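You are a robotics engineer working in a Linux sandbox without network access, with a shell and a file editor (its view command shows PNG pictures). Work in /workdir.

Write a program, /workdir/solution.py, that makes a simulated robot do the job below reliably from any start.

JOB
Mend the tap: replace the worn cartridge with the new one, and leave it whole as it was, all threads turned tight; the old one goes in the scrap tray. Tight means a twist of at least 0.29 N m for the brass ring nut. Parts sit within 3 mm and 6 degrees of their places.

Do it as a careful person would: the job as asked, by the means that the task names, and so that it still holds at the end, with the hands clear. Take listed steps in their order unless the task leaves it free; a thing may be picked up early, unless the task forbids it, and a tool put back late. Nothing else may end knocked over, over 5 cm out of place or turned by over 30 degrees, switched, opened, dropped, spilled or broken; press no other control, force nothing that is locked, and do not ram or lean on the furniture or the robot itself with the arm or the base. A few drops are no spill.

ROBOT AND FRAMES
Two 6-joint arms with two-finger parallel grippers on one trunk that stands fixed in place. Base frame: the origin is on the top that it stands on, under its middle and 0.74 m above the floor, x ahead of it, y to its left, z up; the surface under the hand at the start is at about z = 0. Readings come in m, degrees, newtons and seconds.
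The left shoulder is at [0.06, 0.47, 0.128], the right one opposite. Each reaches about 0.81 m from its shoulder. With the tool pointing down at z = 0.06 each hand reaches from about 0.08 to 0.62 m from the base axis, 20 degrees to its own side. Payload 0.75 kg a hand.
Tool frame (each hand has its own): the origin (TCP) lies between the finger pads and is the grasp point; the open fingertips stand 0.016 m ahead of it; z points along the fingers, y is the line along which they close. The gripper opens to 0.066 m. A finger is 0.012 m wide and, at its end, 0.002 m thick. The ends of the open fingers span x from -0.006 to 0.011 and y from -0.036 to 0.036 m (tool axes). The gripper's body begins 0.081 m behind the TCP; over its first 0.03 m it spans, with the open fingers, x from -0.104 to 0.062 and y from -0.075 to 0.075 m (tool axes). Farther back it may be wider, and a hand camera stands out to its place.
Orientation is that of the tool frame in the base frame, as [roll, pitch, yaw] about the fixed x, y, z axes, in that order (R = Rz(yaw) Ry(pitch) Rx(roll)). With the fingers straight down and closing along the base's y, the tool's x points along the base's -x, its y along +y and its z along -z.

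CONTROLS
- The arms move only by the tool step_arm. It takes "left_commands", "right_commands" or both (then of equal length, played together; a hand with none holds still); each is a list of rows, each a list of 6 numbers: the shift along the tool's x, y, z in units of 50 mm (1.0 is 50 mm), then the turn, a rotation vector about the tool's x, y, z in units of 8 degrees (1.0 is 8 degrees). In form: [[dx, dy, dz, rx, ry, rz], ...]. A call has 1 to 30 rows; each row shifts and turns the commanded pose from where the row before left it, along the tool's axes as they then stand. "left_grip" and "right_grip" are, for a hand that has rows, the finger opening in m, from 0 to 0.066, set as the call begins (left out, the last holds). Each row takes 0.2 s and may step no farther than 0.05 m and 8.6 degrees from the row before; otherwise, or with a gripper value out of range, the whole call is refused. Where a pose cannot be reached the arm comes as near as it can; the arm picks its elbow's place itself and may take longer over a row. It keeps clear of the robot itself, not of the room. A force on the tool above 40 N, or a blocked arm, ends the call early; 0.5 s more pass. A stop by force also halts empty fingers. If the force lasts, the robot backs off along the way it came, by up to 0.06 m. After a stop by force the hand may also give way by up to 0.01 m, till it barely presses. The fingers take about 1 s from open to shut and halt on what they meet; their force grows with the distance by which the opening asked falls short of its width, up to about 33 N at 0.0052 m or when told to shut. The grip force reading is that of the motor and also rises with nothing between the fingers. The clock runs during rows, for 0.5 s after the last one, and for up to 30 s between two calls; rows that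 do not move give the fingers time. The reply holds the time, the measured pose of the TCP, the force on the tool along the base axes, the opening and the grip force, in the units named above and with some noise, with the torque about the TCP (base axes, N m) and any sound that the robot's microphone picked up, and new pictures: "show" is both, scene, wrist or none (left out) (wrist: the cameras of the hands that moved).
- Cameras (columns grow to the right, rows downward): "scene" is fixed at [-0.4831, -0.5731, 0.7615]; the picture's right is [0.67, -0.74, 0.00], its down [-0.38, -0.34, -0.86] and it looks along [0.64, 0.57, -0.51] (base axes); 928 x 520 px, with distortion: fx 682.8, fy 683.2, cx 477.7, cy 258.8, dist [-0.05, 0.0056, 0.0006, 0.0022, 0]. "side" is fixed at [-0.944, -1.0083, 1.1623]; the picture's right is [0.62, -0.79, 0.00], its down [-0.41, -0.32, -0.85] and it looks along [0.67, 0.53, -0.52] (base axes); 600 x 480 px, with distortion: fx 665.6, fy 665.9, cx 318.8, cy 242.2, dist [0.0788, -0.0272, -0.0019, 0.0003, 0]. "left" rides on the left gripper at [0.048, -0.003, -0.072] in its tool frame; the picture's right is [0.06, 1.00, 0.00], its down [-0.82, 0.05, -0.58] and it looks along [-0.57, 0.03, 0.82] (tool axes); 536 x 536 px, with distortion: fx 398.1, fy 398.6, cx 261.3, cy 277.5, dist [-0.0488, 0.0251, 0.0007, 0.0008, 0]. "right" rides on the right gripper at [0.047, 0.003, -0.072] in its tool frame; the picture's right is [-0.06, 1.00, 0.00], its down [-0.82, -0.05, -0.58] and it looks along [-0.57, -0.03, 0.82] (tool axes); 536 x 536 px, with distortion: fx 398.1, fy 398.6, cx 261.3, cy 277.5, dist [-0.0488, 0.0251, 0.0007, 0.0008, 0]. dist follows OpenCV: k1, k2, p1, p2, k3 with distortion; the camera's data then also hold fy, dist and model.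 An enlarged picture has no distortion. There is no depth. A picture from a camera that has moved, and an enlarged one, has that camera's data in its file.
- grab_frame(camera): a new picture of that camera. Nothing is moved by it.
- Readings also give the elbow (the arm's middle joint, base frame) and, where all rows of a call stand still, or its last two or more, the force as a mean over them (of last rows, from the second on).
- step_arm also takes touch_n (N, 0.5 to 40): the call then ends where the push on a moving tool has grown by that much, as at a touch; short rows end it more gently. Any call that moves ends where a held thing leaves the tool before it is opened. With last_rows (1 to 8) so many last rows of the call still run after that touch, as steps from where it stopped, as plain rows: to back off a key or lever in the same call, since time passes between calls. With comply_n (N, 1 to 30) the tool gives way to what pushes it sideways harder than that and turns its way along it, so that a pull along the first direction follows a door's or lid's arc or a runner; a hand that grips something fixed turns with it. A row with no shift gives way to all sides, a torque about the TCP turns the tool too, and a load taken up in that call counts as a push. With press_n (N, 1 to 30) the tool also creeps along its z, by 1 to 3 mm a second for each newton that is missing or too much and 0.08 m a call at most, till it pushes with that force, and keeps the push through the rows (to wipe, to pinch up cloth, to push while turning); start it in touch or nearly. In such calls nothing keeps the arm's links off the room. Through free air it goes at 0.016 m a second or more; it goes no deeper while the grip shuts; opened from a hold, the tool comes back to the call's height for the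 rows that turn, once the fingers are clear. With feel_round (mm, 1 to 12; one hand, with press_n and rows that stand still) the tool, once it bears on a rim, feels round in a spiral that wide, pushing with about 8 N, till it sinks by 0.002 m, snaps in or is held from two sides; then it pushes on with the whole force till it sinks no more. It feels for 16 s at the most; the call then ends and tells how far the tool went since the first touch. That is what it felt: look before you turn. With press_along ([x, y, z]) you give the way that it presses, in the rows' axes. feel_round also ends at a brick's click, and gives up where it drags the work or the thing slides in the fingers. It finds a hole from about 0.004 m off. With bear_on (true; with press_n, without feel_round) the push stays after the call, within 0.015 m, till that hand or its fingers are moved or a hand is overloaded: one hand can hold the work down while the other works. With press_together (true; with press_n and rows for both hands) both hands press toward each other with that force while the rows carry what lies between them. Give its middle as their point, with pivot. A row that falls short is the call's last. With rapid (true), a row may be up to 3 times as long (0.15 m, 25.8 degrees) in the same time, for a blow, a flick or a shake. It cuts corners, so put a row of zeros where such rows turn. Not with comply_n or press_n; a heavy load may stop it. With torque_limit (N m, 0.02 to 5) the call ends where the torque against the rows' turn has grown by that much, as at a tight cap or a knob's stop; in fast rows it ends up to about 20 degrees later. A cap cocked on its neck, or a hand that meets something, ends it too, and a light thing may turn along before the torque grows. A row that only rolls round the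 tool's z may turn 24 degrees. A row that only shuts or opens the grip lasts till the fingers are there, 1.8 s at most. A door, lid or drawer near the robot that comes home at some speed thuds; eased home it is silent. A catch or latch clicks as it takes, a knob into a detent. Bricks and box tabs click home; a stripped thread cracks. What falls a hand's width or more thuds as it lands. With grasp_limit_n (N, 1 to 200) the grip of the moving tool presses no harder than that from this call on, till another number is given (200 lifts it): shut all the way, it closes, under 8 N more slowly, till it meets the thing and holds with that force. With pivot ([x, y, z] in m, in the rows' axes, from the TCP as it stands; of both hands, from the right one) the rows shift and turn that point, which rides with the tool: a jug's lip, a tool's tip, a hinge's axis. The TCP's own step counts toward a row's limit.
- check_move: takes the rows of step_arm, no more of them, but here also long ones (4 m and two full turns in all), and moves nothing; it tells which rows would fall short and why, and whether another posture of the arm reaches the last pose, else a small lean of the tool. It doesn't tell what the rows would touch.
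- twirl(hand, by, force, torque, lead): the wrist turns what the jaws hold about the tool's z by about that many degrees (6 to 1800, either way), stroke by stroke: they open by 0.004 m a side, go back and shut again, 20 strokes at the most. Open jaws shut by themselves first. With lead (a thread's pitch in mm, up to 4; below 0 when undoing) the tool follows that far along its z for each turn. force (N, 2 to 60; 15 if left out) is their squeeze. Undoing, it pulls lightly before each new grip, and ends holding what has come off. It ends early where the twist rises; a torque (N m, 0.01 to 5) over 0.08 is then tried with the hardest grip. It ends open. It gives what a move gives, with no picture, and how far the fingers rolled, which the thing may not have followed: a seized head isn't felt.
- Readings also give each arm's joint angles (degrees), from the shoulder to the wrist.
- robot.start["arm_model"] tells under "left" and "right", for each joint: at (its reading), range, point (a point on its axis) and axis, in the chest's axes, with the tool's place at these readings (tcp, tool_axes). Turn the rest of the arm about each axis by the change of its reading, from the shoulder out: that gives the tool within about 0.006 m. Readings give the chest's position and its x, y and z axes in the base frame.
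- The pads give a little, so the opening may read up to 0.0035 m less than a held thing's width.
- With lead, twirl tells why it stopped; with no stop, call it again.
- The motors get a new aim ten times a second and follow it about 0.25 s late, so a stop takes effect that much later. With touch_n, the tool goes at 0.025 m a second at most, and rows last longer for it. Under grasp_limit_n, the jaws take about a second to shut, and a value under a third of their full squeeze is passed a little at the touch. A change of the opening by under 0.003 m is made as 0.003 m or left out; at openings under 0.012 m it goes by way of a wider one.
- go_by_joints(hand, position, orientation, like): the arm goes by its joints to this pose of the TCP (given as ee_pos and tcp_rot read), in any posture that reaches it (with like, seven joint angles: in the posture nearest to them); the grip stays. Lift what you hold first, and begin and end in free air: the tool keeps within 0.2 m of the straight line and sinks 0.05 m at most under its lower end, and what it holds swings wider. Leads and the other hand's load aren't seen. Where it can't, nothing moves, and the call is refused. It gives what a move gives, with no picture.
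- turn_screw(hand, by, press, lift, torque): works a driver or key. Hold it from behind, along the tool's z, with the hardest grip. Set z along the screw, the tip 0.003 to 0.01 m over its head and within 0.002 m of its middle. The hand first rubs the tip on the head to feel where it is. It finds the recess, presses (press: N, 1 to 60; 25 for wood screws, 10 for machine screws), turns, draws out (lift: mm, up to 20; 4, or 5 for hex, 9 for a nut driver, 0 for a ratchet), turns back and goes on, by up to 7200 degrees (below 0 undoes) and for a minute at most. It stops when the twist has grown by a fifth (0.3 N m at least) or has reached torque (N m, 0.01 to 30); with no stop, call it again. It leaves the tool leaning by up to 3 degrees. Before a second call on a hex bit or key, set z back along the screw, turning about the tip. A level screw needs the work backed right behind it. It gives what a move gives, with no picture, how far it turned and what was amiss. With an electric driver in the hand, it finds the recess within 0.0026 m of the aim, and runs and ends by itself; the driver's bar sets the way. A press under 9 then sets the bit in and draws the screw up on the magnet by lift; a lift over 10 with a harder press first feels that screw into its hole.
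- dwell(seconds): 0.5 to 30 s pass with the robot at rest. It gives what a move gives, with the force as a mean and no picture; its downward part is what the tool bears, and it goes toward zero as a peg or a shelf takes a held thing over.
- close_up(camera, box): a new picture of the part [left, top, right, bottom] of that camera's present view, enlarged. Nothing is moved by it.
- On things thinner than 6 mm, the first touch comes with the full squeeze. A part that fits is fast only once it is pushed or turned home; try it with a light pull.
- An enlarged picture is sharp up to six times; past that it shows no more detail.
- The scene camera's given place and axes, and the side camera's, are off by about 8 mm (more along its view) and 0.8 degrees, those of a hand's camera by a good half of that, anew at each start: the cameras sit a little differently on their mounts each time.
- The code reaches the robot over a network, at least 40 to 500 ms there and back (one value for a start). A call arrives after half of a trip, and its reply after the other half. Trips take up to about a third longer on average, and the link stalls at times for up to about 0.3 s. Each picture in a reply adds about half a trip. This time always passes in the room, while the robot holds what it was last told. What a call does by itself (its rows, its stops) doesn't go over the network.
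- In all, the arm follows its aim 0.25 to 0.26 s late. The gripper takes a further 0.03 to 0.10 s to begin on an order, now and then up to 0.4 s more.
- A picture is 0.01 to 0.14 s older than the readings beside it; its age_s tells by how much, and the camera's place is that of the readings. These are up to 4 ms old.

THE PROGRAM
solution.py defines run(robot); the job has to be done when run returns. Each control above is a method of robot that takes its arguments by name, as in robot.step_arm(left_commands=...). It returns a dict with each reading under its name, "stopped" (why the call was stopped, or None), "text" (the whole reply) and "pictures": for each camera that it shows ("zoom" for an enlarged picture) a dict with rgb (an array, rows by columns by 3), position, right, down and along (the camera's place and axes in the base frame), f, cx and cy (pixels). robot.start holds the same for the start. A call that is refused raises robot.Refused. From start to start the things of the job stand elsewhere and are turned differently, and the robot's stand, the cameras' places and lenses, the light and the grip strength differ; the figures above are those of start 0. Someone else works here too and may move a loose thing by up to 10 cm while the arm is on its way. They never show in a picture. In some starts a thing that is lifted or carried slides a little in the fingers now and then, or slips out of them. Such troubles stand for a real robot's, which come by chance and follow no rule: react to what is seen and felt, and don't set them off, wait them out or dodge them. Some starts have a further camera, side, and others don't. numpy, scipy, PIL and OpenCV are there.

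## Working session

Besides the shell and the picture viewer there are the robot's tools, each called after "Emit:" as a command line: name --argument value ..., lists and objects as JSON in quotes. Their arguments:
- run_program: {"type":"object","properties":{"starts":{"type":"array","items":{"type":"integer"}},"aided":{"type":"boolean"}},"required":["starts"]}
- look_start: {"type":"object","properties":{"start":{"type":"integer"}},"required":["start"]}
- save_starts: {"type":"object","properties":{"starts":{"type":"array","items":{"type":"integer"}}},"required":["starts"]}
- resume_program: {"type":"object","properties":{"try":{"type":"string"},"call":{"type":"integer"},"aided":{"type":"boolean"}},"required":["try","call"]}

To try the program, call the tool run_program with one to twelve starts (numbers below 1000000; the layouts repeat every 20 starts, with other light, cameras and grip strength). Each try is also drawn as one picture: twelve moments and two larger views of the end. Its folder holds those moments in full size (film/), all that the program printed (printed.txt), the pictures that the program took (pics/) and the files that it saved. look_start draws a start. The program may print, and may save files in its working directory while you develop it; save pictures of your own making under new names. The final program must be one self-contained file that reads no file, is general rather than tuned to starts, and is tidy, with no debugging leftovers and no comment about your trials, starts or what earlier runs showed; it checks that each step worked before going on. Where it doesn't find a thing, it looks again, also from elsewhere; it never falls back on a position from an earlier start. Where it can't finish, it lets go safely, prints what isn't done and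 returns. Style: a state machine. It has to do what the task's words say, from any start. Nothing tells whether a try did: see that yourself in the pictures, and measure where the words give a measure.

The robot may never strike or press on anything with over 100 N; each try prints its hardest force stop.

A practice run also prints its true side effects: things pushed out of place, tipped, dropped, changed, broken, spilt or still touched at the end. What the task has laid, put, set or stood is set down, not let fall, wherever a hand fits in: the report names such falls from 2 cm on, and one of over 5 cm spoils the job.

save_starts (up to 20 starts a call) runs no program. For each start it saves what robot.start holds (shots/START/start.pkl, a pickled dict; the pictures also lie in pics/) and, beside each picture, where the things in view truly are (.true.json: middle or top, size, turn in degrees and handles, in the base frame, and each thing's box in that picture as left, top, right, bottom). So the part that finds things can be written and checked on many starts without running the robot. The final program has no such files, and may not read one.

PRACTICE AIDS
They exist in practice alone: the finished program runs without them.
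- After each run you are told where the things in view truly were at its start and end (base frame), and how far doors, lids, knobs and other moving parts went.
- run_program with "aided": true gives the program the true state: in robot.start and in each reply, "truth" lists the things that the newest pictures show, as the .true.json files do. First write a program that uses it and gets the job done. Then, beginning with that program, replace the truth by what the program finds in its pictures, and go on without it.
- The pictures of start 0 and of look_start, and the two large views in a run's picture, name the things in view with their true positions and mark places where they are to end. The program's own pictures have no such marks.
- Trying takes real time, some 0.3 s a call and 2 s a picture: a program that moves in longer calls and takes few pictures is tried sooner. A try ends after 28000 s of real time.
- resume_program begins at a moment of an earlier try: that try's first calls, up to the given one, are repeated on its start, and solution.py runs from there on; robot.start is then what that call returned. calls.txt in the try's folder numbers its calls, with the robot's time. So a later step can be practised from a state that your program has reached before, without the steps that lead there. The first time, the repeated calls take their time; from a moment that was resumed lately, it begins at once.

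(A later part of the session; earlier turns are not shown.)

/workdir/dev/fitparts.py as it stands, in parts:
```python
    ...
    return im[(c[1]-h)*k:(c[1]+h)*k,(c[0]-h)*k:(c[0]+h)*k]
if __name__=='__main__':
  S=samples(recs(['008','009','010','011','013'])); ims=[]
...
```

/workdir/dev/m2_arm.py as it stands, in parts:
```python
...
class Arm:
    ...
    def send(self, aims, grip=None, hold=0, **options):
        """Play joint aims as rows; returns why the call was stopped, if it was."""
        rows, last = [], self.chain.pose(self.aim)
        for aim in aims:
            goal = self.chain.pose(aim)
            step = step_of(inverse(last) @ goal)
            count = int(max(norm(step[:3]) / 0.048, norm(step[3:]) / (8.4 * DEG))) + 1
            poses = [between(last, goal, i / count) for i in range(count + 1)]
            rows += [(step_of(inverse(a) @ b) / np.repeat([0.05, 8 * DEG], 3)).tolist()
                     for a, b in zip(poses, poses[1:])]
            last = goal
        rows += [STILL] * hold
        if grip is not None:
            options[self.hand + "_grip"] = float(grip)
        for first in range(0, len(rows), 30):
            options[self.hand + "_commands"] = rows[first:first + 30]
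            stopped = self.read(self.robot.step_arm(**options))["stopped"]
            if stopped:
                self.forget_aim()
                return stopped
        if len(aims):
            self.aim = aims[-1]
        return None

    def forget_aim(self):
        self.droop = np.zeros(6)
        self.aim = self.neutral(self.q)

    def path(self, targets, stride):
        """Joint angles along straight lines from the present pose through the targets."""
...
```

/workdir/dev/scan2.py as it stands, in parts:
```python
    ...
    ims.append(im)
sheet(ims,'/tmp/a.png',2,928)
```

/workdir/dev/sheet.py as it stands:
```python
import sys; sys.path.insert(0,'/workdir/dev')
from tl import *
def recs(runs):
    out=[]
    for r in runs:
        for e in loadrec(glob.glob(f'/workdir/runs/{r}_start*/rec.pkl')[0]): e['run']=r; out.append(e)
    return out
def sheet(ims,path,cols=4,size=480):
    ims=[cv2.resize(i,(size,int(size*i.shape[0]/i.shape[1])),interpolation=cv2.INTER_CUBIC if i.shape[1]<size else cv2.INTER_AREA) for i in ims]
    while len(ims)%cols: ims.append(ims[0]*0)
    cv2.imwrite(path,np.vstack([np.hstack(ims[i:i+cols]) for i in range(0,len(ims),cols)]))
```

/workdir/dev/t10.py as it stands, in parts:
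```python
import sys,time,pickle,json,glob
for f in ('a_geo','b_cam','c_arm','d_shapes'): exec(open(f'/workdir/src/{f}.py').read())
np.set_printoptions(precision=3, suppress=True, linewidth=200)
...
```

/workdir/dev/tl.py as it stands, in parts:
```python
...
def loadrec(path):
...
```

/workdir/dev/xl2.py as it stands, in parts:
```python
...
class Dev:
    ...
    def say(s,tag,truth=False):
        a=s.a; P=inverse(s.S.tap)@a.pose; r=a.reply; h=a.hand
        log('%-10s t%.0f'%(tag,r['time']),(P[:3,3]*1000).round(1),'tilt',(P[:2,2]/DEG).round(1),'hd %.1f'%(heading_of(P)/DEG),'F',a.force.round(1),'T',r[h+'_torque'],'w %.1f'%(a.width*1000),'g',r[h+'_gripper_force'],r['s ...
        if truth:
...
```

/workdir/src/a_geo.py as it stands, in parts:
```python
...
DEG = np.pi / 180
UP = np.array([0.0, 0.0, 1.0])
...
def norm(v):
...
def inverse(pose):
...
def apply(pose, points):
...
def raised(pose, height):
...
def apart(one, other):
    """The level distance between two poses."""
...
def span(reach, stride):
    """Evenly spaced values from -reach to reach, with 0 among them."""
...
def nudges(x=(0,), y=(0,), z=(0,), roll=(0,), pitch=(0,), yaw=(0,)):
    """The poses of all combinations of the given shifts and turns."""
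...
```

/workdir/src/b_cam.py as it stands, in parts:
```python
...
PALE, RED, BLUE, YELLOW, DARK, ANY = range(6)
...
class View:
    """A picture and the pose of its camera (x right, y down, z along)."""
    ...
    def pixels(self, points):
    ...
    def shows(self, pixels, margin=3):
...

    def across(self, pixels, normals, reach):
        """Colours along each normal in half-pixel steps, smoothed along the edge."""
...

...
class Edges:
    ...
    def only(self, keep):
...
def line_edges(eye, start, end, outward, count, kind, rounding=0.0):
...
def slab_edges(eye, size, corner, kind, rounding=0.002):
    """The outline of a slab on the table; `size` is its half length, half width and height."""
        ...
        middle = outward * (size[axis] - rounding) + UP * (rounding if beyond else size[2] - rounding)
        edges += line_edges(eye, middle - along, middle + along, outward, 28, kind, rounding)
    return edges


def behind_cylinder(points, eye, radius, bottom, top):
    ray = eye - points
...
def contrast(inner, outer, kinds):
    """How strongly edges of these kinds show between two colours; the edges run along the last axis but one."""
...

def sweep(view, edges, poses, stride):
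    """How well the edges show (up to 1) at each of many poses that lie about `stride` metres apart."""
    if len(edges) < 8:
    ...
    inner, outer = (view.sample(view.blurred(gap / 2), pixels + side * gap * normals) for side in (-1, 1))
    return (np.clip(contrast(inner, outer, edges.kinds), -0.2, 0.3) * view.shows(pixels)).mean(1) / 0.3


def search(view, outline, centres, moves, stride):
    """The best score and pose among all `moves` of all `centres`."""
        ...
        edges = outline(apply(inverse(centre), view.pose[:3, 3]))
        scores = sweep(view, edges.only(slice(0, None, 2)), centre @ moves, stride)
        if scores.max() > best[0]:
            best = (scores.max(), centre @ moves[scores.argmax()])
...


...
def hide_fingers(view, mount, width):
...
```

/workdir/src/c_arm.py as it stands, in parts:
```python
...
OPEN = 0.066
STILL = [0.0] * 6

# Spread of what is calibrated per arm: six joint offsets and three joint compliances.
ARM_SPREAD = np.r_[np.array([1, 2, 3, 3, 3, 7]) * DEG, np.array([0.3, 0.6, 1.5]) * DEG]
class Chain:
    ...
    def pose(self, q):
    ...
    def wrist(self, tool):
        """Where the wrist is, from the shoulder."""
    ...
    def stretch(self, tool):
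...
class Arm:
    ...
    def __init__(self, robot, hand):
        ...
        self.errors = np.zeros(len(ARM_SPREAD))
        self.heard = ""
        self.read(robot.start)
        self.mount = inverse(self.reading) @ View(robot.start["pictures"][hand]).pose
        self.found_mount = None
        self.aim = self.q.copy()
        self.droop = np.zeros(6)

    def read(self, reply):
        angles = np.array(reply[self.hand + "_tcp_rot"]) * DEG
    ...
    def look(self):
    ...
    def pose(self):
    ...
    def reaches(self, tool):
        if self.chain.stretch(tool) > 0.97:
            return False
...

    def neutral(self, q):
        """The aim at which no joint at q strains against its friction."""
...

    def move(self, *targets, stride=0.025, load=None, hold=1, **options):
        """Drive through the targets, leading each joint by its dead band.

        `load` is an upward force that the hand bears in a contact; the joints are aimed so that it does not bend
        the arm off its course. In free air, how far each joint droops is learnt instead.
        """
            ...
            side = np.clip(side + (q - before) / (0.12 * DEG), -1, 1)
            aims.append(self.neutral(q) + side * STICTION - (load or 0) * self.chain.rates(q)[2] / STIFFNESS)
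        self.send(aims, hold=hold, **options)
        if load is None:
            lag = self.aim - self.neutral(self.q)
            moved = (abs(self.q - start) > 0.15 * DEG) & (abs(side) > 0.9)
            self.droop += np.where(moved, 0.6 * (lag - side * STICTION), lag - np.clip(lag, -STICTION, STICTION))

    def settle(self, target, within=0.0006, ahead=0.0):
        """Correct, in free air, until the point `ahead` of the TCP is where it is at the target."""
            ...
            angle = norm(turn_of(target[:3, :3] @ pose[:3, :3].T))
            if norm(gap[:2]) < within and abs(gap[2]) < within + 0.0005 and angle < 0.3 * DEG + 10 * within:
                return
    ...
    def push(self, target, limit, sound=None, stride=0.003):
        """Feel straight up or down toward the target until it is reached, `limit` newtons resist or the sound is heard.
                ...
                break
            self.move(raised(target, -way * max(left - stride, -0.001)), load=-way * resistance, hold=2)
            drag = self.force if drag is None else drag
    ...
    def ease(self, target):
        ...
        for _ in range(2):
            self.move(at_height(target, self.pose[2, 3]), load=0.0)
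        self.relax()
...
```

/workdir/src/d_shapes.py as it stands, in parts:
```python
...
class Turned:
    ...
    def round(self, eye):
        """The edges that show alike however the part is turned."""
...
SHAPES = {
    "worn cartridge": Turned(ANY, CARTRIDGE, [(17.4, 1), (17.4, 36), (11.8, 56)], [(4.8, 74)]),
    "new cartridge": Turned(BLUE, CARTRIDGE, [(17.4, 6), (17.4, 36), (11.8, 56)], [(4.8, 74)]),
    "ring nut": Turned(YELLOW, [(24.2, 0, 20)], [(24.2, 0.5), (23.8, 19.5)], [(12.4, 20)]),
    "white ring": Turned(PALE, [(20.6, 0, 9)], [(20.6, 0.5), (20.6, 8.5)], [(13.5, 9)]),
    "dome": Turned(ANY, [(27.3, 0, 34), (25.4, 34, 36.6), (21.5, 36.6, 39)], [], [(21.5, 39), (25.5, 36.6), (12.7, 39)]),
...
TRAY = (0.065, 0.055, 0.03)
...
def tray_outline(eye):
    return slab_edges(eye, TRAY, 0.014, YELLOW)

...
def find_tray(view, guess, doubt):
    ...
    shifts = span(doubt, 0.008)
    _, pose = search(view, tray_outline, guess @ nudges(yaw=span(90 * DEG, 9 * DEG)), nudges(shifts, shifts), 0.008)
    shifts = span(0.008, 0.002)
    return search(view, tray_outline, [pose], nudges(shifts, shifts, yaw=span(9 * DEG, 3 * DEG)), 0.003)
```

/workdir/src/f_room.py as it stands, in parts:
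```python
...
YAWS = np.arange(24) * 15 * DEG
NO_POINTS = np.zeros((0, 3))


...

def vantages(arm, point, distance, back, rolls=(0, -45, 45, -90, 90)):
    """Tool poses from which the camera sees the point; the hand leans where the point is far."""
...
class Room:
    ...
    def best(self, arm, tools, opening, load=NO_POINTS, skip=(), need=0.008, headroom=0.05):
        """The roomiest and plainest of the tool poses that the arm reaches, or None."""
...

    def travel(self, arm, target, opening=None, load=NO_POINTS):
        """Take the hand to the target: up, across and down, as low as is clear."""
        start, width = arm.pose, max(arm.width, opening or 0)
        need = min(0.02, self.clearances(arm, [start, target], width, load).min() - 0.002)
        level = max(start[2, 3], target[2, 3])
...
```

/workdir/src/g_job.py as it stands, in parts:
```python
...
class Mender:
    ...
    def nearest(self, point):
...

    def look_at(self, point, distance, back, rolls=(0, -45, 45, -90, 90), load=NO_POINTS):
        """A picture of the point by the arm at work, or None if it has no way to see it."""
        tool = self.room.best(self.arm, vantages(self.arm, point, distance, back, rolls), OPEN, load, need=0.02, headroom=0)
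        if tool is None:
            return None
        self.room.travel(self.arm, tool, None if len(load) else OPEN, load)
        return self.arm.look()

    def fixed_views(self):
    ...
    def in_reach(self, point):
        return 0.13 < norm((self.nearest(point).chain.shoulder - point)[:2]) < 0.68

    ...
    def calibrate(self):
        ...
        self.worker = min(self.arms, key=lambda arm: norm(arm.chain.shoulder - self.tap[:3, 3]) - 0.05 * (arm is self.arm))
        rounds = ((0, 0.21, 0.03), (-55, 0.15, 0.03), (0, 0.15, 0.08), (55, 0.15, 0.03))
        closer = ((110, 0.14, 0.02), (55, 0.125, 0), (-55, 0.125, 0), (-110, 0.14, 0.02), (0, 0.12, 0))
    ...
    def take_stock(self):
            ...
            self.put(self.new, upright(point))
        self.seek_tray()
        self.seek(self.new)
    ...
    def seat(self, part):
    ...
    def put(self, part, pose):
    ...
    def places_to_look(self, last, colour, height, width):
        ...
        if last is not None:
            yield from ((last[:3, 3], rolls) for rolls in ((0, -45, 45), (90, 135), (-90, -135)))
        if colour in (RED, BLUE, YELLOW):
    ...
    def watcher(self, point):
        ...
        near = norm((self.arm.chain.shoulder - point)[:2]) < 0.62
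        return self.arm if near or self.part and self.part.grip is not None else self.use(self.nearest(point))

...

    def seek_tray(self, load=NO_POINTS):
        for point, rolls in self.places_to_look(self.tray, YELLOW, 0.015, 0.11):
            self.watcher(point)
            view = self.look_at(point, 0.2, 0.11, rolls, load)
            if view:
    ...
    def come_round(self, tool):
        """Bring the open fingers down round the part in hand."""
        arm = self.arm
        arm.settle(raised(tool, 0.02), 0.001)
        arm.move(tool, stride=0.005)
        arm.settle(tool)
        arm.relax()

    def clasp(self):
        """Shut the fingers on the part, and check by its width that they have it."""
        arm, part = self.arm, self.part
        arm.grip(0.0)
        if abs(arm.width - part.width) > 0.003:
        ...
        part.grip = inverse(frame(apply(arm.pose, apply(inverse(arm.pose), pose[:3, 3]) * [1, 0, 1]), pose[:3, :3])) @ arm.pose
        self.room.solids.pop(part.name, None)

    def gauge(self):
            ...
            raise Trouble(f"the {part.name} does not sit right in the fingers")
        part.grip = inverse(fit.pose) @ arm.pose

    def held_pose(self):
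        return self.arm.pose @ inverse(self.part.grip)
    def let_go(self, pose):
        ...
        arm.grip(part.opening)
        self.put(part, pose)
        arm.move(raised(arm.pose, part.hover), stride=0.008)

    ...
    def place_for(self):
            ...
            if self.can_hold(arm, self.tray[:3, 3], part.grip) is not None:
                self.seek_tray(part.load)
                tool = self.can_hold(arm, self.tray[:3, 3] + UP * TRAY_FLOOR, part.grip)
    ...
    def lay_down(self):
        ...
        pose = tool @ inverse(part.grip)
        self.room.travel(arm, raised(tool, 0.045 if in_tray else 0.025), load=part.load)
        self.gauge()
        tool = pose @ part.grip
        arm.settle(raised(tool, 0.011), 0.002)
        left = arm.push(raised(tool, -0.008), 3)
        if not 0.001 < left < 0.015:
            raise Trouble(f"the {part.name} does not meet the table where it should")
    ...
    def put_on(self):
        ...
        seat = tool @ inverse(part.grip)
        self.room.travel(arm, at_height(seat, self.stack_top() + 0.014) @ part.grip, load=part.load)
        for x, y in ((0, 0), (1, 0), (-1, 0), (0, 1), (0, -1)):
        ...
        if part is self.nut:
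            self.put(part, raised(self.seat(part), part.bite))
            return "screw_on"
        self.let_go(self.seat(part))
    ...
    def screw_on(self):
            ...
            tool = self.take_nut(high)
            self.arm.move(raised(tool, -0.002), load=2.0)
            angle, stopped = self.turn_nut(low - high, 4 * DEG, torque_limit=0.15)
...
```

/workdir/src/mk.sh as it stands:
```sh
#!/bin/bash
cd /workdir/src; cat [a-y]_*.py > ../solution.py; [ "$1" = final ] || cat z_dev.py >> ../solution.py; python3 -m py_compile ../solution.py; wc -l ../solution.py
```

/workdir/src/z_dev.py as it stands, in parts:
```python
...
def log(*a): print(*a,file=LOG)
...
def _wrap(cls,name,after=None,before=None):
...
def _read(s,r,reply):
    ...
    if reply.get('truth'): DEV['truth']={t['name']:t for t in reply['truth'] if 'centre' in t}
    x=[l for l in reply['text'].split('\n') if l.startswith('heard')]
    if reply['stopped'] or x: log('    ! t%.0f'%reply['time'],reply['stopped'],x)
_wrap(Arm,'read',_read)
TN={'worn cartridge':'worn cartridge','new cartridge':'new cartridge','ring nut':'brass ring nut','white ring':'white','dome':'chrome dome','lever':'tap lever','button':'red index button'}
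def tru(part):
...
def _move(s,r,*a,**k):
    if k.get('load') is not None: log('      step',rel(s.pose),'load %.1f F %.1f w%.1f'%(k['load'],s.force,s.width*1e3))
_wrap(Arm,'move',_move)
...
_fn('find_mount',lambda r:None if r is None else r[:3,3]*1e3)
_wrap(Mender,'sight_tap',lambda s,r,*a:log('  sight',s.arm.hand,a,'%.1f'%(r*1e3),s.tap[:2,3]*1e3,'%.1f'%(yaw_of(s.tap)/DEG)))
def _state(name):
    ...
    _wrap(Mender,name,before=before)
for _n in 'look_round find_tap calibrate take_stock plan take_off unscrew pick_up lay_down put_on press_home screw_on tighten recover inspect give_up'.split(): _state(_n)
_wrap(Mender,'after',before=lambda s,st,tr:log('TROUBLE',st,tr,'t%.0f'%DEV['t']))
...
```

```bash
cd /workdir/runs/016_start0 && grep -v "      step" log.txt | cut -c1-170 | tail -n +151 | grep -v "settle\|grip 66"; grep -A8 "== lay_down button" log.txt | head -0; sed -n '/== lay_down button/,/== take_off lever/p' log.txt | grep step; cat calls.txt | tail -5 | cut -c1-200
```

```text
    fit#35 0.47 d[ 0.9 -0.  -0.8  0.   0.6 -0.1] at [-43.9 207.   22.8] tilt[ 0.5 -0.7] hd-44 [([0.225, 0.358, 0.026], 0.022, -75.0, 0)]
    push to 10.2 (3,) left 8.9 [-47.2 205.6  19.1] tilt[ 1.1 -0.9] hd-44 F 18.0
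    grip 63 -> 62.9 0.1
    fit#36 0.77 d[-0.6  0.2  1.1 -0.   0.4 -0. ] at [-47.1 205.    1.9] tilt[ 0.3 -0.3] hd-44 [([0.223, 0.355, 0.005], 0.0, -75.0, 0)]
== unscrew ring nut t274 cpu15
    travel left [ -4.3  -1.6 186.7] tilt[0.2 0.2] hd-166 t280
    grip 0 -> 47.6 32.7
    spin 15.0 False T -0.03 [ -0.   -0.1 122.1] tilt[0.1 0.2] hd-152
    spin 205.0 False T -0.03 [ -0.3  -0.2 122.9] tilt[0.  0.2] hd53
    push to 130.8 (8,) left 8.0 [ -0.3  -0.2 122.8] tilt[-0.   0.2] hd54 F -12.4
    grip 0 -> 48.1 33.1
    spin 15.0 False T -0.04 [ -0.1  -0.1 122.7] tilt[0.2 0.2] hd-151
    spin 205.0 False T -0.07 [ -0.1  -0.1 123.3] tilt[0.1 0.2] hd53
    push to 131.6 (8,) left 8.4 [ -0.1  -0.1 123.3] tilt[0.1 0.2] hd53 F -15.6
    grip 0 -> 48.1 32.9
    spin 15.0 False T -0.04 [  0.1   0.2 123.8] tilt[0.1 0.4] hd-152
    spin 205.0 False T -0.06 [ -0.3  -0.3 124.4] tilt[0.1 0.3] hd53
    push to 132.4 (8,) left 8.0 [ -0.3  -0.3 124.4] tilt[0.1 0.3] hd53 F -13.6
    grip 0 -> 47.6 32.9
    spin 15.0 False T -0.05 [  0.2   0.2 124.2] tilt[-0.   0.2] hd-151
    spin 205.0 False T 0.00 [ -0.   -0.2 124.9] tilt[0.  0.2] hd54
    push to 133.2 (8,) left 8.5 [ -0.   -0.2 124.8] tilt[-0.   0.2] hd54 F -14.3
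    grip 0 -> 47.6 33.0
    spin 15.0 False T -0.01 [ -0.   -0.1 124.5] tilt[0. 0.] hd-152
    spin 205.0 False T 0.00 [ -0.1   0.2 125.3] tilt[0.  0.1] hd53
    push to 134.0 (8,) left -0.5 [  0.1  -0.6 134.5] tilt[ 0.1 -0. ] hd54 F -4.5
    fit#37 0.68 d[ 0.4 -0.   0.   0.   0.5  0. ] at [ -0.5  -0.6 170.5] tilt[ 0.7 -0.2] hd54 [([0.269, 0.149, 0.181], 0.171, -73.0, 0)]
== lay_down ring nut t394 cpu16
    travel left [-203.9   78.    40.6] tilt[0.9 0.6] hd1 t400
    fit#38 0.77 d[ 0.1 -0.   0.1 -0.1 -0.3 -0.1] at [-203.2   78.1   22.5] tilt[-0.8 -0.6] hd1 [([0.066, 0.228, 0.032], 0.021, -126.0, 1)]
    push to 10.1 (3,) left 9.2 [-204.7   75.    19.3] tilt[0.1 0.3] hd1 F 8.9
    fit#39 0.76 d[-0.6  0.1 -0.5 -0.1  0.  -0.1] at [-204.    75.1    0.7] tilt[0.  0.1] hd1 [([0.065, 0.225, 0.01], 0.0, -126.0, 0)]
== take_off worn cartridge t411 cpu16
    travel left [ -3.1  -3.9 189.2] tilt[-0.1 -0.4] hd-60 t415
    grip 0 -> 22.6 33.1
    push to 169.0 (32,) left -0.6 [  1.   -1.4 169.6] tilt[ 0.5 -0.8] hd-59 F -5.7
    fit#40 0.75 d[ 0.8 -0.  -0.1 -0.1 -0.3 -0.3] at [  0.6  -1.  123. ] tilt[0.1 0.2] hd-60 [([0.27, 0.149, 0.161], 0.123, -90.0, 0)]
== lay_down worn cartridge t442 cpu16
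    travel left [-164.1 -143.9   82.1] tilt[-0.4  0.1] hd-29 t447
    fit#41 0.59 d[ 1.7  0.  -1.1  0.  -0.7 -0. ] at [-162.1 -145.2   24.3] tilt[-0.4  0.5] hd-29 [([0.106, 0.006, 0.062], 0.025, -60.0, 0)]
    push to 49.7 (3,) left 7.1 [-162.1 -144.3   56.9] tilt[-0.6  0.5] hd-29 F 7.8
    grip 45 -> 44.5 0.0
    fit#42 0.74 d[ 0.5  0.   1.5 -0.1 -0.1  0.3] at [-161.7 -144.3    0.7] tilt[-0.1  0.2] hd-29 [([0.108, 0.006, 0.038], 0.0, -60.0, 0)]
== pick_up worn cartridge t460 cpu17
    travel left [ 25.1 325.7 336.3] tilt[ 1.  -0.5] hd0 t468
    travel right [-158.6 -145.8  122.6] tilt[ 0.6 -0.5] hd31 t476
    fit#43 0.54 d[ 0.1 -0.4  5.8 -0.5 -0.1 -0. ] at [-159.3 -148.4    4.9] tilt[0.1 0.5] hd-29 [([0.108, 0.006, 0.038], 0.0, -60.0, 0)]
    fit#44 0.60 d[ 0.1 -0.8  1.5 -0.5 -0.4 -0.3] at [-160.2 -148.2    6.4] tilt[-0.1  0.6] hd-29 [([0.108, 0.006, 0.038], 0.0, -60.0, 0)]
    grip 0 -> 22.9 33.0
    fit#45 0.50 d[ 2.5 -0.1 -2.1 -0.2  0.3 -0.1] at [-158.2 -148.9   29.9] tilt[0.1 1.2] hd31 [([0.109, 0.002, 0.063], 0.025, -60.0, 1)]
== lay_down worn cartridge t487 cpu17
    travel right [ -47.2 -417.4  201.9] tilt[0.1 0.6] hd51 t494
    find_tray (np.float64(0.27), array([ 289.9, -178.4]), -9)
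    travel right [  11.6 -455.2  205.1] tilt[24.1 32.8] hd-178 t500
    find_tray (np.float64(0.26), array([ 280.8, -184.1]), -90)
    travel right [ -42.4 -246.4  237.4] tilt[-15.3   8.3] hd-34 t510
    find_tray (np.float64(0.38), array([ 292. , -202.6]), 78)
    travel right [  21.4 -611.3  299.2] tilt[-10.4   1.5] hd4 t516
    travel left [ 23.8 325.8 332.5] tilt[ 0.6 -0.4] hd1 t518
    travel left [ -8.3 206.6 329.1] tilt[-0.1  0.8] hd-29 t520
    travel left [-96.5 118.8 329. ] tilt[0.2 0.4] hd-60 t523
    travel left [-215.4   84.4  323.9] tilt[0.3 1.5] hd-89 t525
    travel left [ 22.3 325.9 334.2] tilt[ 1.1 -0.8] hd1 t529
    ! t531 None ['heard: thud']
    travel right [  34.6 -615.4  318.8] tilt[-4.2  0. ] hd2 t531
    travel right [  19.3 -489.5  335.5] tilt[-0.7  4.2] hd30 t534
    travel right [ -60.7 -398.7  361.8] tilt[1.7 7.6] hd60 t536
    travel right [-185.1 -363.1  367.6] tilt[0.5 9.8] hd91 t539
    travel right [  -5.7 -595.   290.7] tilt[-10.7  -5.8] hd3 t544
    travel right [ -70.8 -420.3  207.2] tilt[-1.2  3.7] hd53 t548
    find_tray (np.float64(1.0), array([ 295. , -188.2]), 78)
    travel right [  -4.5 -328.3  124.4] tilt[-1.   3.2] hd50 t552
    fit#58 0.10 d[ 0.1 -0.   0.1  0.1  0.8  0. ] at [  -3.9 -323.4   66.5] tilt[ 1.5 -2.1] hd50 [([0.274, -0.388, 0.018], -0.004, -161.0, 90)]
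TROUBLE lay_down the worn cartridge does not sit right in the fingers t552
== recover worn cartridge t552 cpu19
== give_up worn cartridge t552 cpu19
      step [-53.6 116.5  33.3] tilt[-0.1 -1.2] hd91 load 0.0 F 2.6 w20.3
      step [-54.2 116.8  30.1] tilt[-0.1 -1.4] hd91 load 0.0 F 3.0 w20.3
      step [-55.1 117.6  26.5] tilt[-0.  -1.3] hd91 load 0.4 F 2.7 w20.3
      step [-55.1 117.3  26.3] tilt[-0.  -1.4] hd91 load 0.1 F 17.3 w20.3
297 543.8 s step_arm
298 548.0 s step_arm
299 548.1 s grab_frame
300 552.0 s step_arm
301 552.1 s grab_frame
```

View /workdir/runs/016_start0/film.png

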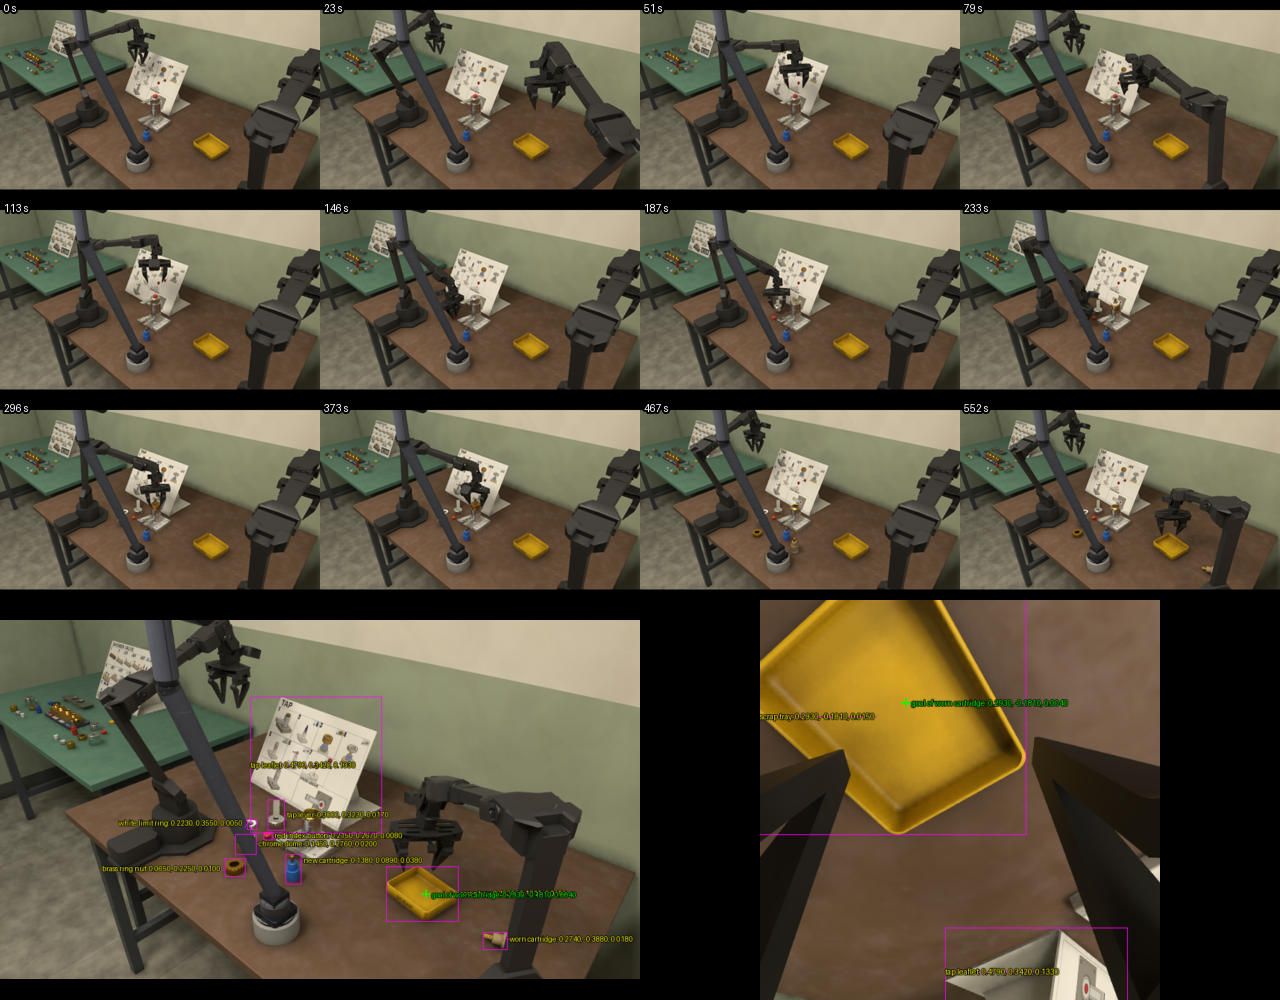

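```bash
cd /workdir && cat > dev/show.py <<'EOF'
# show.py RUN n1 n2 ... [-z] : hand pictures of a run with the fits drawn
import sys,glob,pickle
sys.path.insert(0,'/workdir/dev')
from tl import loadrec
from sheet import sheet
for f in ('a_geo','b_cam','c_arm','d_shapes'): exec(open(f'/workdir/src/{f}.py').read())
def load(run): return loadrec(glob.glob(f'/workdir/runs/{run}*/rec.pkl')[0])
def V(e):
    v=View(e['pics']['p']); v.pose=e['tool']@e['mount']; hide_fingers(v,e['mount'],e['width']); return v
def draw(e,outline=None,pose=None,k=2):
    v=V(e); im=cv2.resize(v.rgb[:,:,::-1].astype(np.uint8),None,fx=k,fy=k,interpolation=cv2.INTER_CUBIC)
    for P,s in ([(pose,0)] if pose is not None else e.get('fits',[])[-1:]):
        o=outline or (SHAPES[e['part']].outline if e['part'] else tap_outline if e['state']!='take_stock' else SHAPES['new cartridge'].outline)
        E=o(apply(inverse(P),v.pose[:3,3]))
        for p in v.pixels(apply(P,E.points)): cv2.circle(im,tuple(np.round((p+0.5)*k-0.5).astype(int)),2,(0,255,0),-1)
    cv2.putText(im,'%d %s %s %s'%(e['n'],e['state'],e['part'],['%.2f'%s for _,s in e.get('fits',[])]),(5,30),0,1,(0,255,255),2)
    return im
if __name__=='__main__':
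    ims=[]; a=sys.argv[1:]; size=480; cols=4
    if a[0].startswith('-'): cols=int(a.pop(0)[1:]); size=min(1072,1920//cols)
    for x in a:
        if '_' in x or len(x)==3 and x[0]=='0' or x.endswith(':'): R=load(x.rstrip(':'))
        else: ims.append(draw(R[int(x)-1]))
    sheet(ims,'/tmp/a.png',cols=min(cols,len(ims)),size=size)
EOF
python3 dev/show.py 016: 19 20 21 22 43 44 45 46 47 48 35 41
```

```text
(no output)
```

View /tmp/a.png

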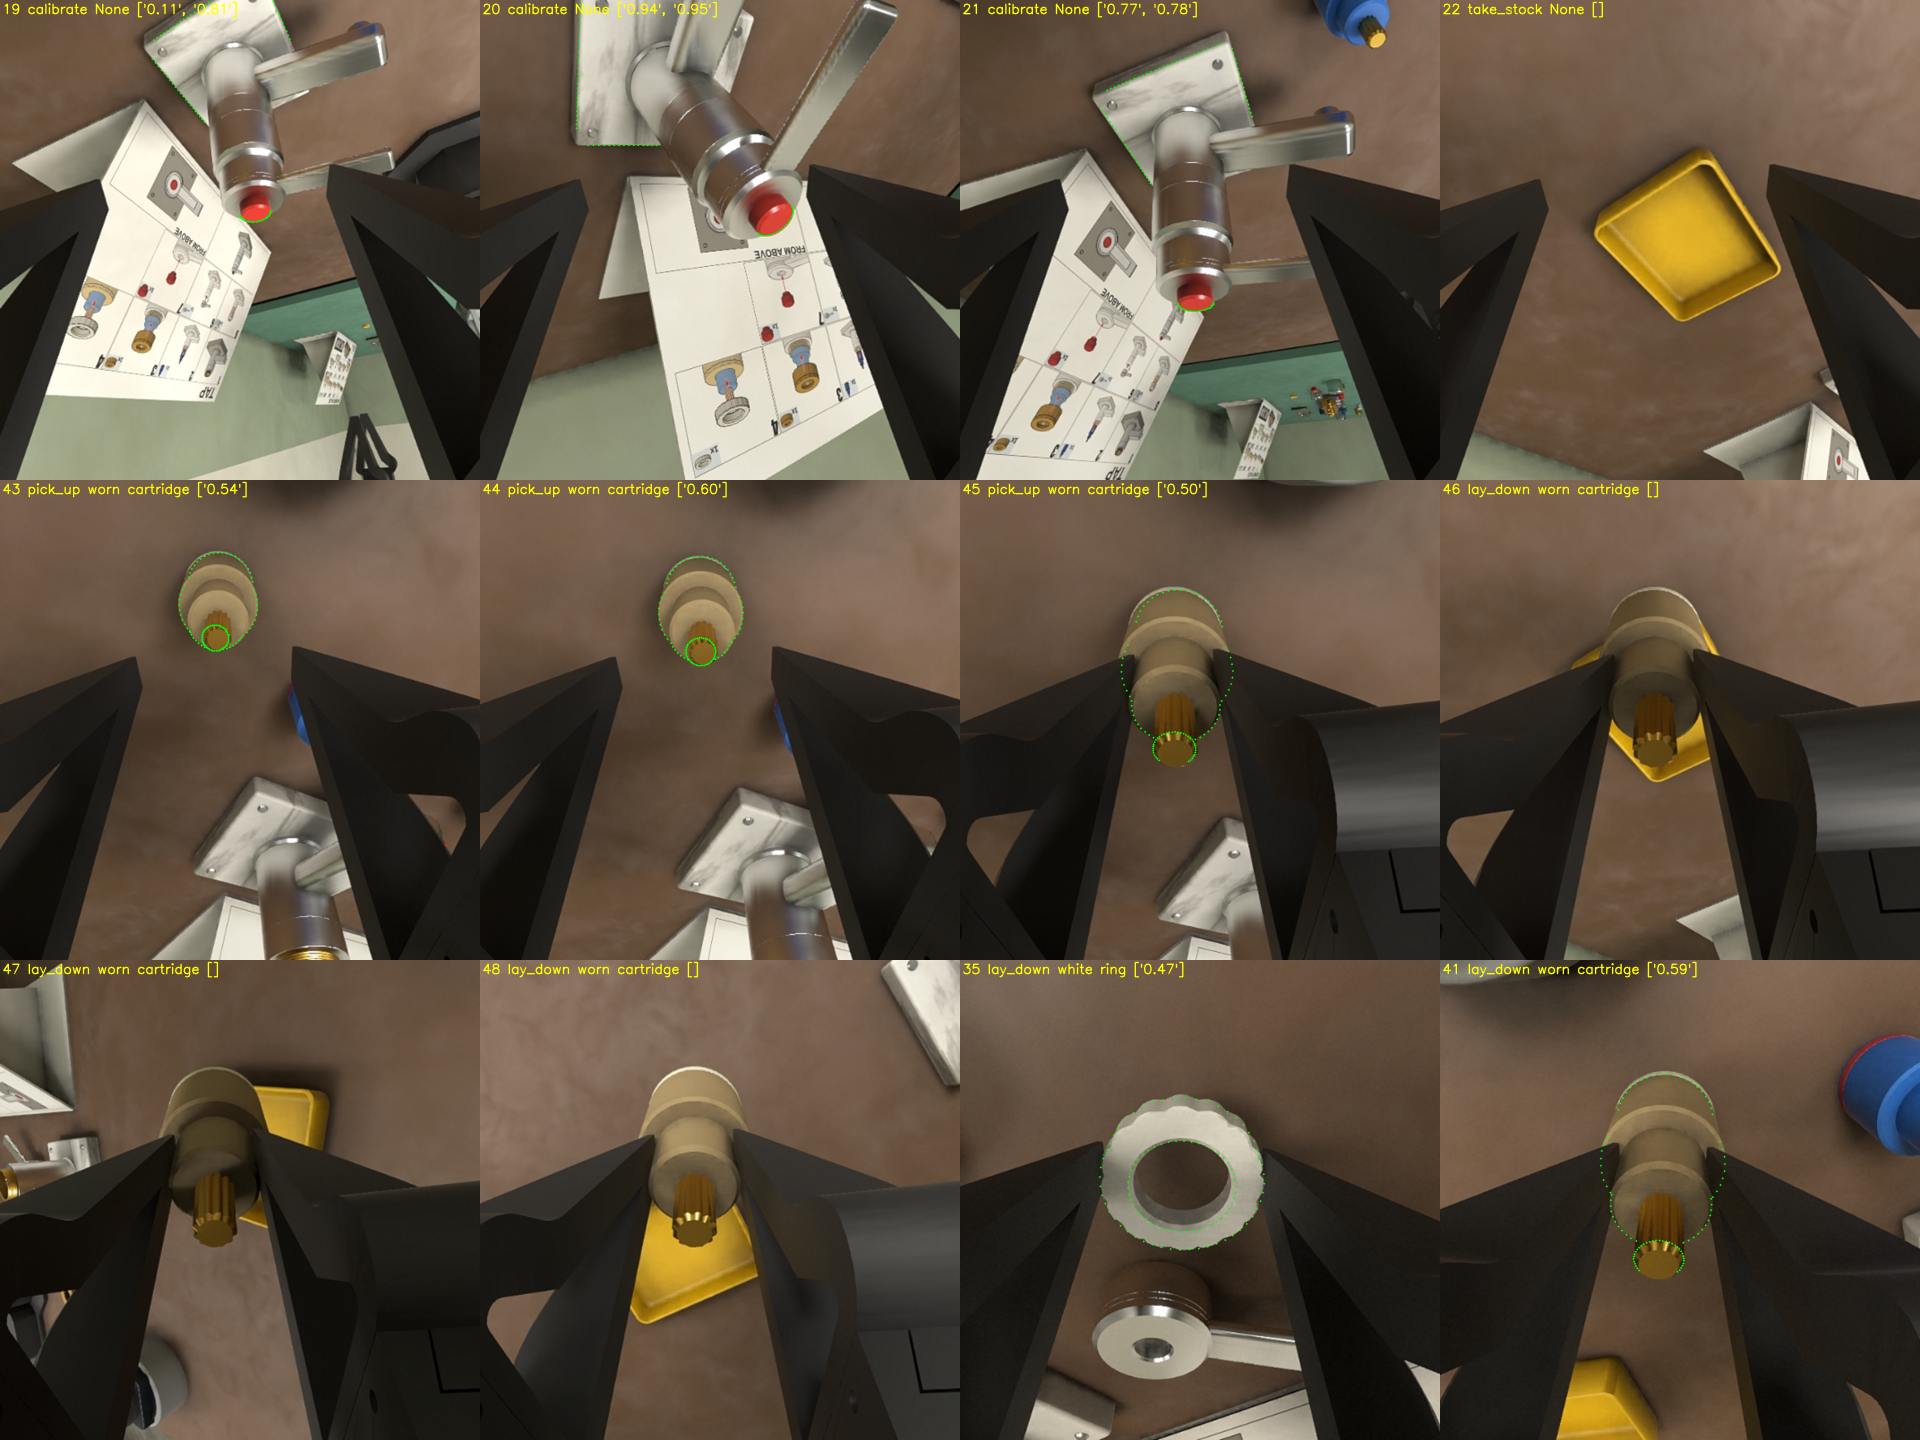

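```bash
cd /workdir/src && cat > /workdir/dev/ed.py <<'EOF'
import os
def edit(path,*pairs):
    path=os.path.join('/workdir/src',path); s=open(path).read()
    for a,b in zip(pairs[::2],pairs[1::2]):
        if s.count(a)!=1: print('!!',s.count(a),'x',repr(a[:70])); continue
        s=s.replace(a,b)
    open(path,'w').write(s)
def swap(path,start,end,new):
    path=os.path.join('/workdir/src',path); s=open(path).read(); a=s.index(start); b=s.index(end,a+1) if end else len(s)
    open(path,'w').write(s[:a]+new+s[b:])
EOF
PYTHONPATH=/workdir/dev python3 - <<'EOF'
from ed import *
edit('b_cam.py',
'''        edges += line_edges(eye, middle - along, middle + along, outward, 28, kind, rounding)
''','''        edges += line_edges(eye, middle - along, middle + along, outward, 28, kind, rounding)
        if eye @ outward > size[axis] + 0.25 * eye[2]:
            crease = outward * (size[axis] - 0.0006) + UP * (size[2] - 0.0006)
            edges += line_edges(eye, crease - along, crease + along, outward, 20, ANY)
''',
'''def sweep(view, edges, poses, stride):
    """How well the edges show (up to 1) at each of many poses that lie about `stride` metres apart."""''',
'''def sweep(view, edges, poses, stride, least=1.0):
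    """How well the edges show (up to 1) at each of many poses that lie about `stride` metres apart.

    Edges out of sight do not count against a pose while the share `least` of them is in sight.
    """''',
'''    return (np.clip(contrast(inner, outer, edges.kinds), -0.2, 0.3) * view.shows(pixels)).mean(1) / 0.3
''','''    strength, shown = np.clip(contrast(inner, outer, edges.kinds) / 0.3, -0.7, 1), view.shows(pixels)
    return (strength * shown).sum(1) / np.maximum(shown.sum(1), least * len(edges))
''',
"def search(view, outline, centres, moves, stride):","def search(view, outline, centres, moves, stride, least=1.0):",
"centre @ moves, stride)\n","centre @ moves, stride, least)\n",
'''    def across(self''','''    def hide(self, points):
        """Rule out the part of the picture that a body with these corner points covers."""
        cv2.fillConvexPoly(self.hidden, cv2.convexHull(np.round(self.pixels(points)).astype(np.int32)), 1.0)

    def across(self''')
edit('d_shapes.py',
"nudges(shifts, shifts), 0.008)","nudges(shifts, shifts), 0.008, 0.55)",
"    _, pose = search(view, tray_outline, guess @ nudges(yaw=span(90 * DEG, 9 * DEG)), nudges","    centres = guess @ nudges(yaw=span(90 * DEG, 9 * DEG))\n    _, pose = search(view, tray_outline, centres, nudges",
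"yaw=span(9 * DEG, 3 * DEG)), 0.003)","yaw=span(9 * DEG, 3 * DEG)), 0.003, 0.55)",
"    return slab_edges(eye, TRAY, 0.014, YELLOW)","    edges = slab_edges(eye, TRAY, 0.014, YELLOW)\n    return edges.only(edges.kinds == YELLOW)")
edit('c_arm.py',
'''        self.heard = ""
        self.read''','''        self.heard = ""
        self.load = NO_POINTS       # corner points of what it holds, in the tool frame
        self.read''',
"STILL = [0.0] * 6\n","STILL = [0.0] * 6\nNO_POINTS = np.zeros((0, 3))\n",
"        if self.chain.stretch(tool) > 0.97:","        if self.chain.stretch(tool) > 0.97 or norm(self.chain.wrist(tool)[:2]) < 0.16:",
'''                self.droop = np.zeros(6)
                self.aim = self.neutral(self.q)
''','''                self.forget_aim()
''',
'''    def move(self, *targets, stride=0.025, load=None,''','''    def forget_aim(self):
        self.droop = np.zeros(6)
        self.aim = self.neutral(self.q)

    def move(self, *targets, stride=0.025, force=None,''',
"`load` is an upward force","`force` is an upward force",
"(load or 0) * self","(force or 0) * self",
'''        if load is None:
            lag = self.aim - self.neutral(self.q)
''','''        lag = self.aim - self.neutral(self.q)
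        if force is None and abs(lag).max() > 4 * DEG:
            self.forget_aim()
        elif force is None:
''',
"load=-way * resistance","force=-way * resistance","load=0.0)","force=0.0)",
"angle < 0.3 * DEG + 10 * within","angle < 0.6 * DEG")
edit('f_room.py',"NO_POINTS = np.zeros((0, 3))\n","",
"def travel(self, arm, target, opening=None, load=NO_POINTS):","def travel(self, arm, target, opening=None):",
'''        start, width = arm.pose, max(arm.width, opening or 0)
''','''        start, load = arm.pose, arm.load
        opening = None if len(load) else opening
        width = max(arm.width, opening or 0)
''')
edit('g_job.py',
"rolls=(0, -45, 45, -90, 90), load=NO_POINTS):","rolls=(0, -45, 45, -90, 90)):",
'''        tool = self.room.best(self.arm, vantages(self.arm, point, distance, back, rolls), OPEN, load, need=0.02, headroom=0)
        if tool is None:
            return None
        self.room.travel(self.arm, tool, None if len(load) else OPEN, load)
        return self.arm.look()
''','''        arm = self.arm
        tool = self.room.best(arm, vantages(arm, point, distance, back, rolls), OPEN, arm.load, need=0.02, headroom=0)
        if tool is None:
            return None
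        self.room.travel(arm, tool, OPEN)
        view = arm.look()
        if len(arm.load):
            view.hide(apply(arm.pose, arm.load))
        return view
''',
"        return 0.13 < norm((self.nearest(point).chain.shoulder - point)[:2]) < 0.68",
"        return 0.13 < norm((self.nearest(point).chain.shoulder - point)[:2]) < 0.68 and abs(point[1]) < 0.6",
"def seek_tray(self, load=NO_POINTS):","def seek_tray(self):",
"view = self.look_at(point, 0.2, 0.11, rolls, load)","view = self.look_at(point, 0.25, 0.02, rolls)",
"self.seek_tray(part.load)","self.seek_tray()",
"near or self.part and self.part.grip is not None","near or len(self.arm.load)",
"(0, -45, 45), (90, 135), (-90, -135)","(0, -45, 45), (90, 60), (-90, -60)",
"        self.room.solids.pop(part.name, None)\n","        arm.load = part.load\n        self.room.solids.pop(part.name, None)\n",
"        part.grip = inverse(fit.pose) @ arm.pose\n","        part.grip = inverse(fit.pose) @ arm.pose\n        arm.load = part.load\n",
"        self.put(part, pose)\n        arm.move(raised(arm.pose","        arm.load = NO_POINTS\n        self.put(part, pose)\n        arm.move(raised(arm.pose",
"else 0.025), load=part.load)","else 0.025))",
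"@ part.grip, load=part.load)","@ part.grip)",
"load=2.0)","force=2.0)",
'''        arm.settle(raised(tool, 0.011), 0.002)
        left = arm.push(raised(tool, -0.008), 3)
        if not 0.001 < left < 0.015:''','''        arm.settle(raised(tool, 0.011), 0.002)
        left = arm.push(raised(tool, -0.012), 3, stride=0.002)
        if not 0.001 < left < 0.02:''',
"rounds = ((0, 0.21, 0.03), (-55, 0.15, 0.03), (0, 0.15, 0.08), (55, 0.15, 0.03))","rounds = ((0, 0.21, 0.05), (-55, 0.16, 0.04), (0, 0.15, 0.08), (55, 0.16, 0.04), (0, 0.14, 0.03))",
'''            self.put(part, raised(self.seat(part), part.bite))
''','''            arm.load = NO_POINTS
            self.put(part, raised(self.seat(part), part.bite))
''')
edit('z_dev.py',"k.get('load') is not None","k.get('force') is not None","k['load']","k['force']",
"if l.startswith('heard')]","if not l.startswith(('left','right','chest','time','stops so'))]",
"_wrap(Mender,'sight_tap'","_wrap(Arm,'forget_aim',before=lambda s:log('    FORGET',(s.aim-s.neutral(s.q))/DEG,s.q/DEG))\n_wrap(Mender,'sight_tap'")
EOF
./mk.sh
```

```text
1781 ../solution.py
```

Emit:
run_program --starts '[0]' --aided true

```text
start 0: the program ran to its end; ended at 685 s after 406 calls; force stops 1, the hardest at 40 N; side effects: hk cartridge is still touched; picture: runs/017_start0/film.png
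truly, at the start (base frame, m): new cartridge middle [0.138, 0.089, 0.038], turned 42.0 degrees; chrome dome middle [0.27, 0.15, 0.12], turned -90.0 degrees; tap lever middle [0.233, 0.15, 0.157], turned -90.0 degrees; red index button middle [0.27, 0.15, 0.168], turned -90.0 degrees; scrap tray top [0.293, -0.181, 0.004], turned -101.0 degrees; tap leaflet middle [0.479, 0.342, 0.133], turned -95.0 degrees; scrap tray middle [0.293, -0.181, 0.015], turned -101.0 degrees
truly, at the end (base frame, m): new cartridge middle [0.271, 0.15, 0.12], turned 87.0 degrees; white limit ring middle [0.211, 0.349, 0.005], turned -75.0 degrees; brass ring nut middle [0.059, 0.218, 0.01], turned 71.0 degrees; chrome dome middle [0.135, 0.269, 0.02], turned 105.0 degrees; tap lever middle [0.28, 0.323, 0.017], turned 151.0 degrees; red index button middle [0.205, 0.261, 0.008], turned 60.0 degrees; worn cartridge middle [0.292, -0.181, 0.042], turned -59.0 degrees; scrap tray top [0.293, -0.181, 0.004], turned -101.0 degrees; tap leaflet middle [0.479, 0.342, 0.133], turned -95.0 degrees; scrap tray middle [0.293, -0.181, 0.015], turned -101.0 degrees
press_home: the left arm was stopped: stopped in row 3 (left hand): the force on the tool passed its limit at 40 N (the readings are from after the stop); the commanded pose is now the measured one
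Not done.
```

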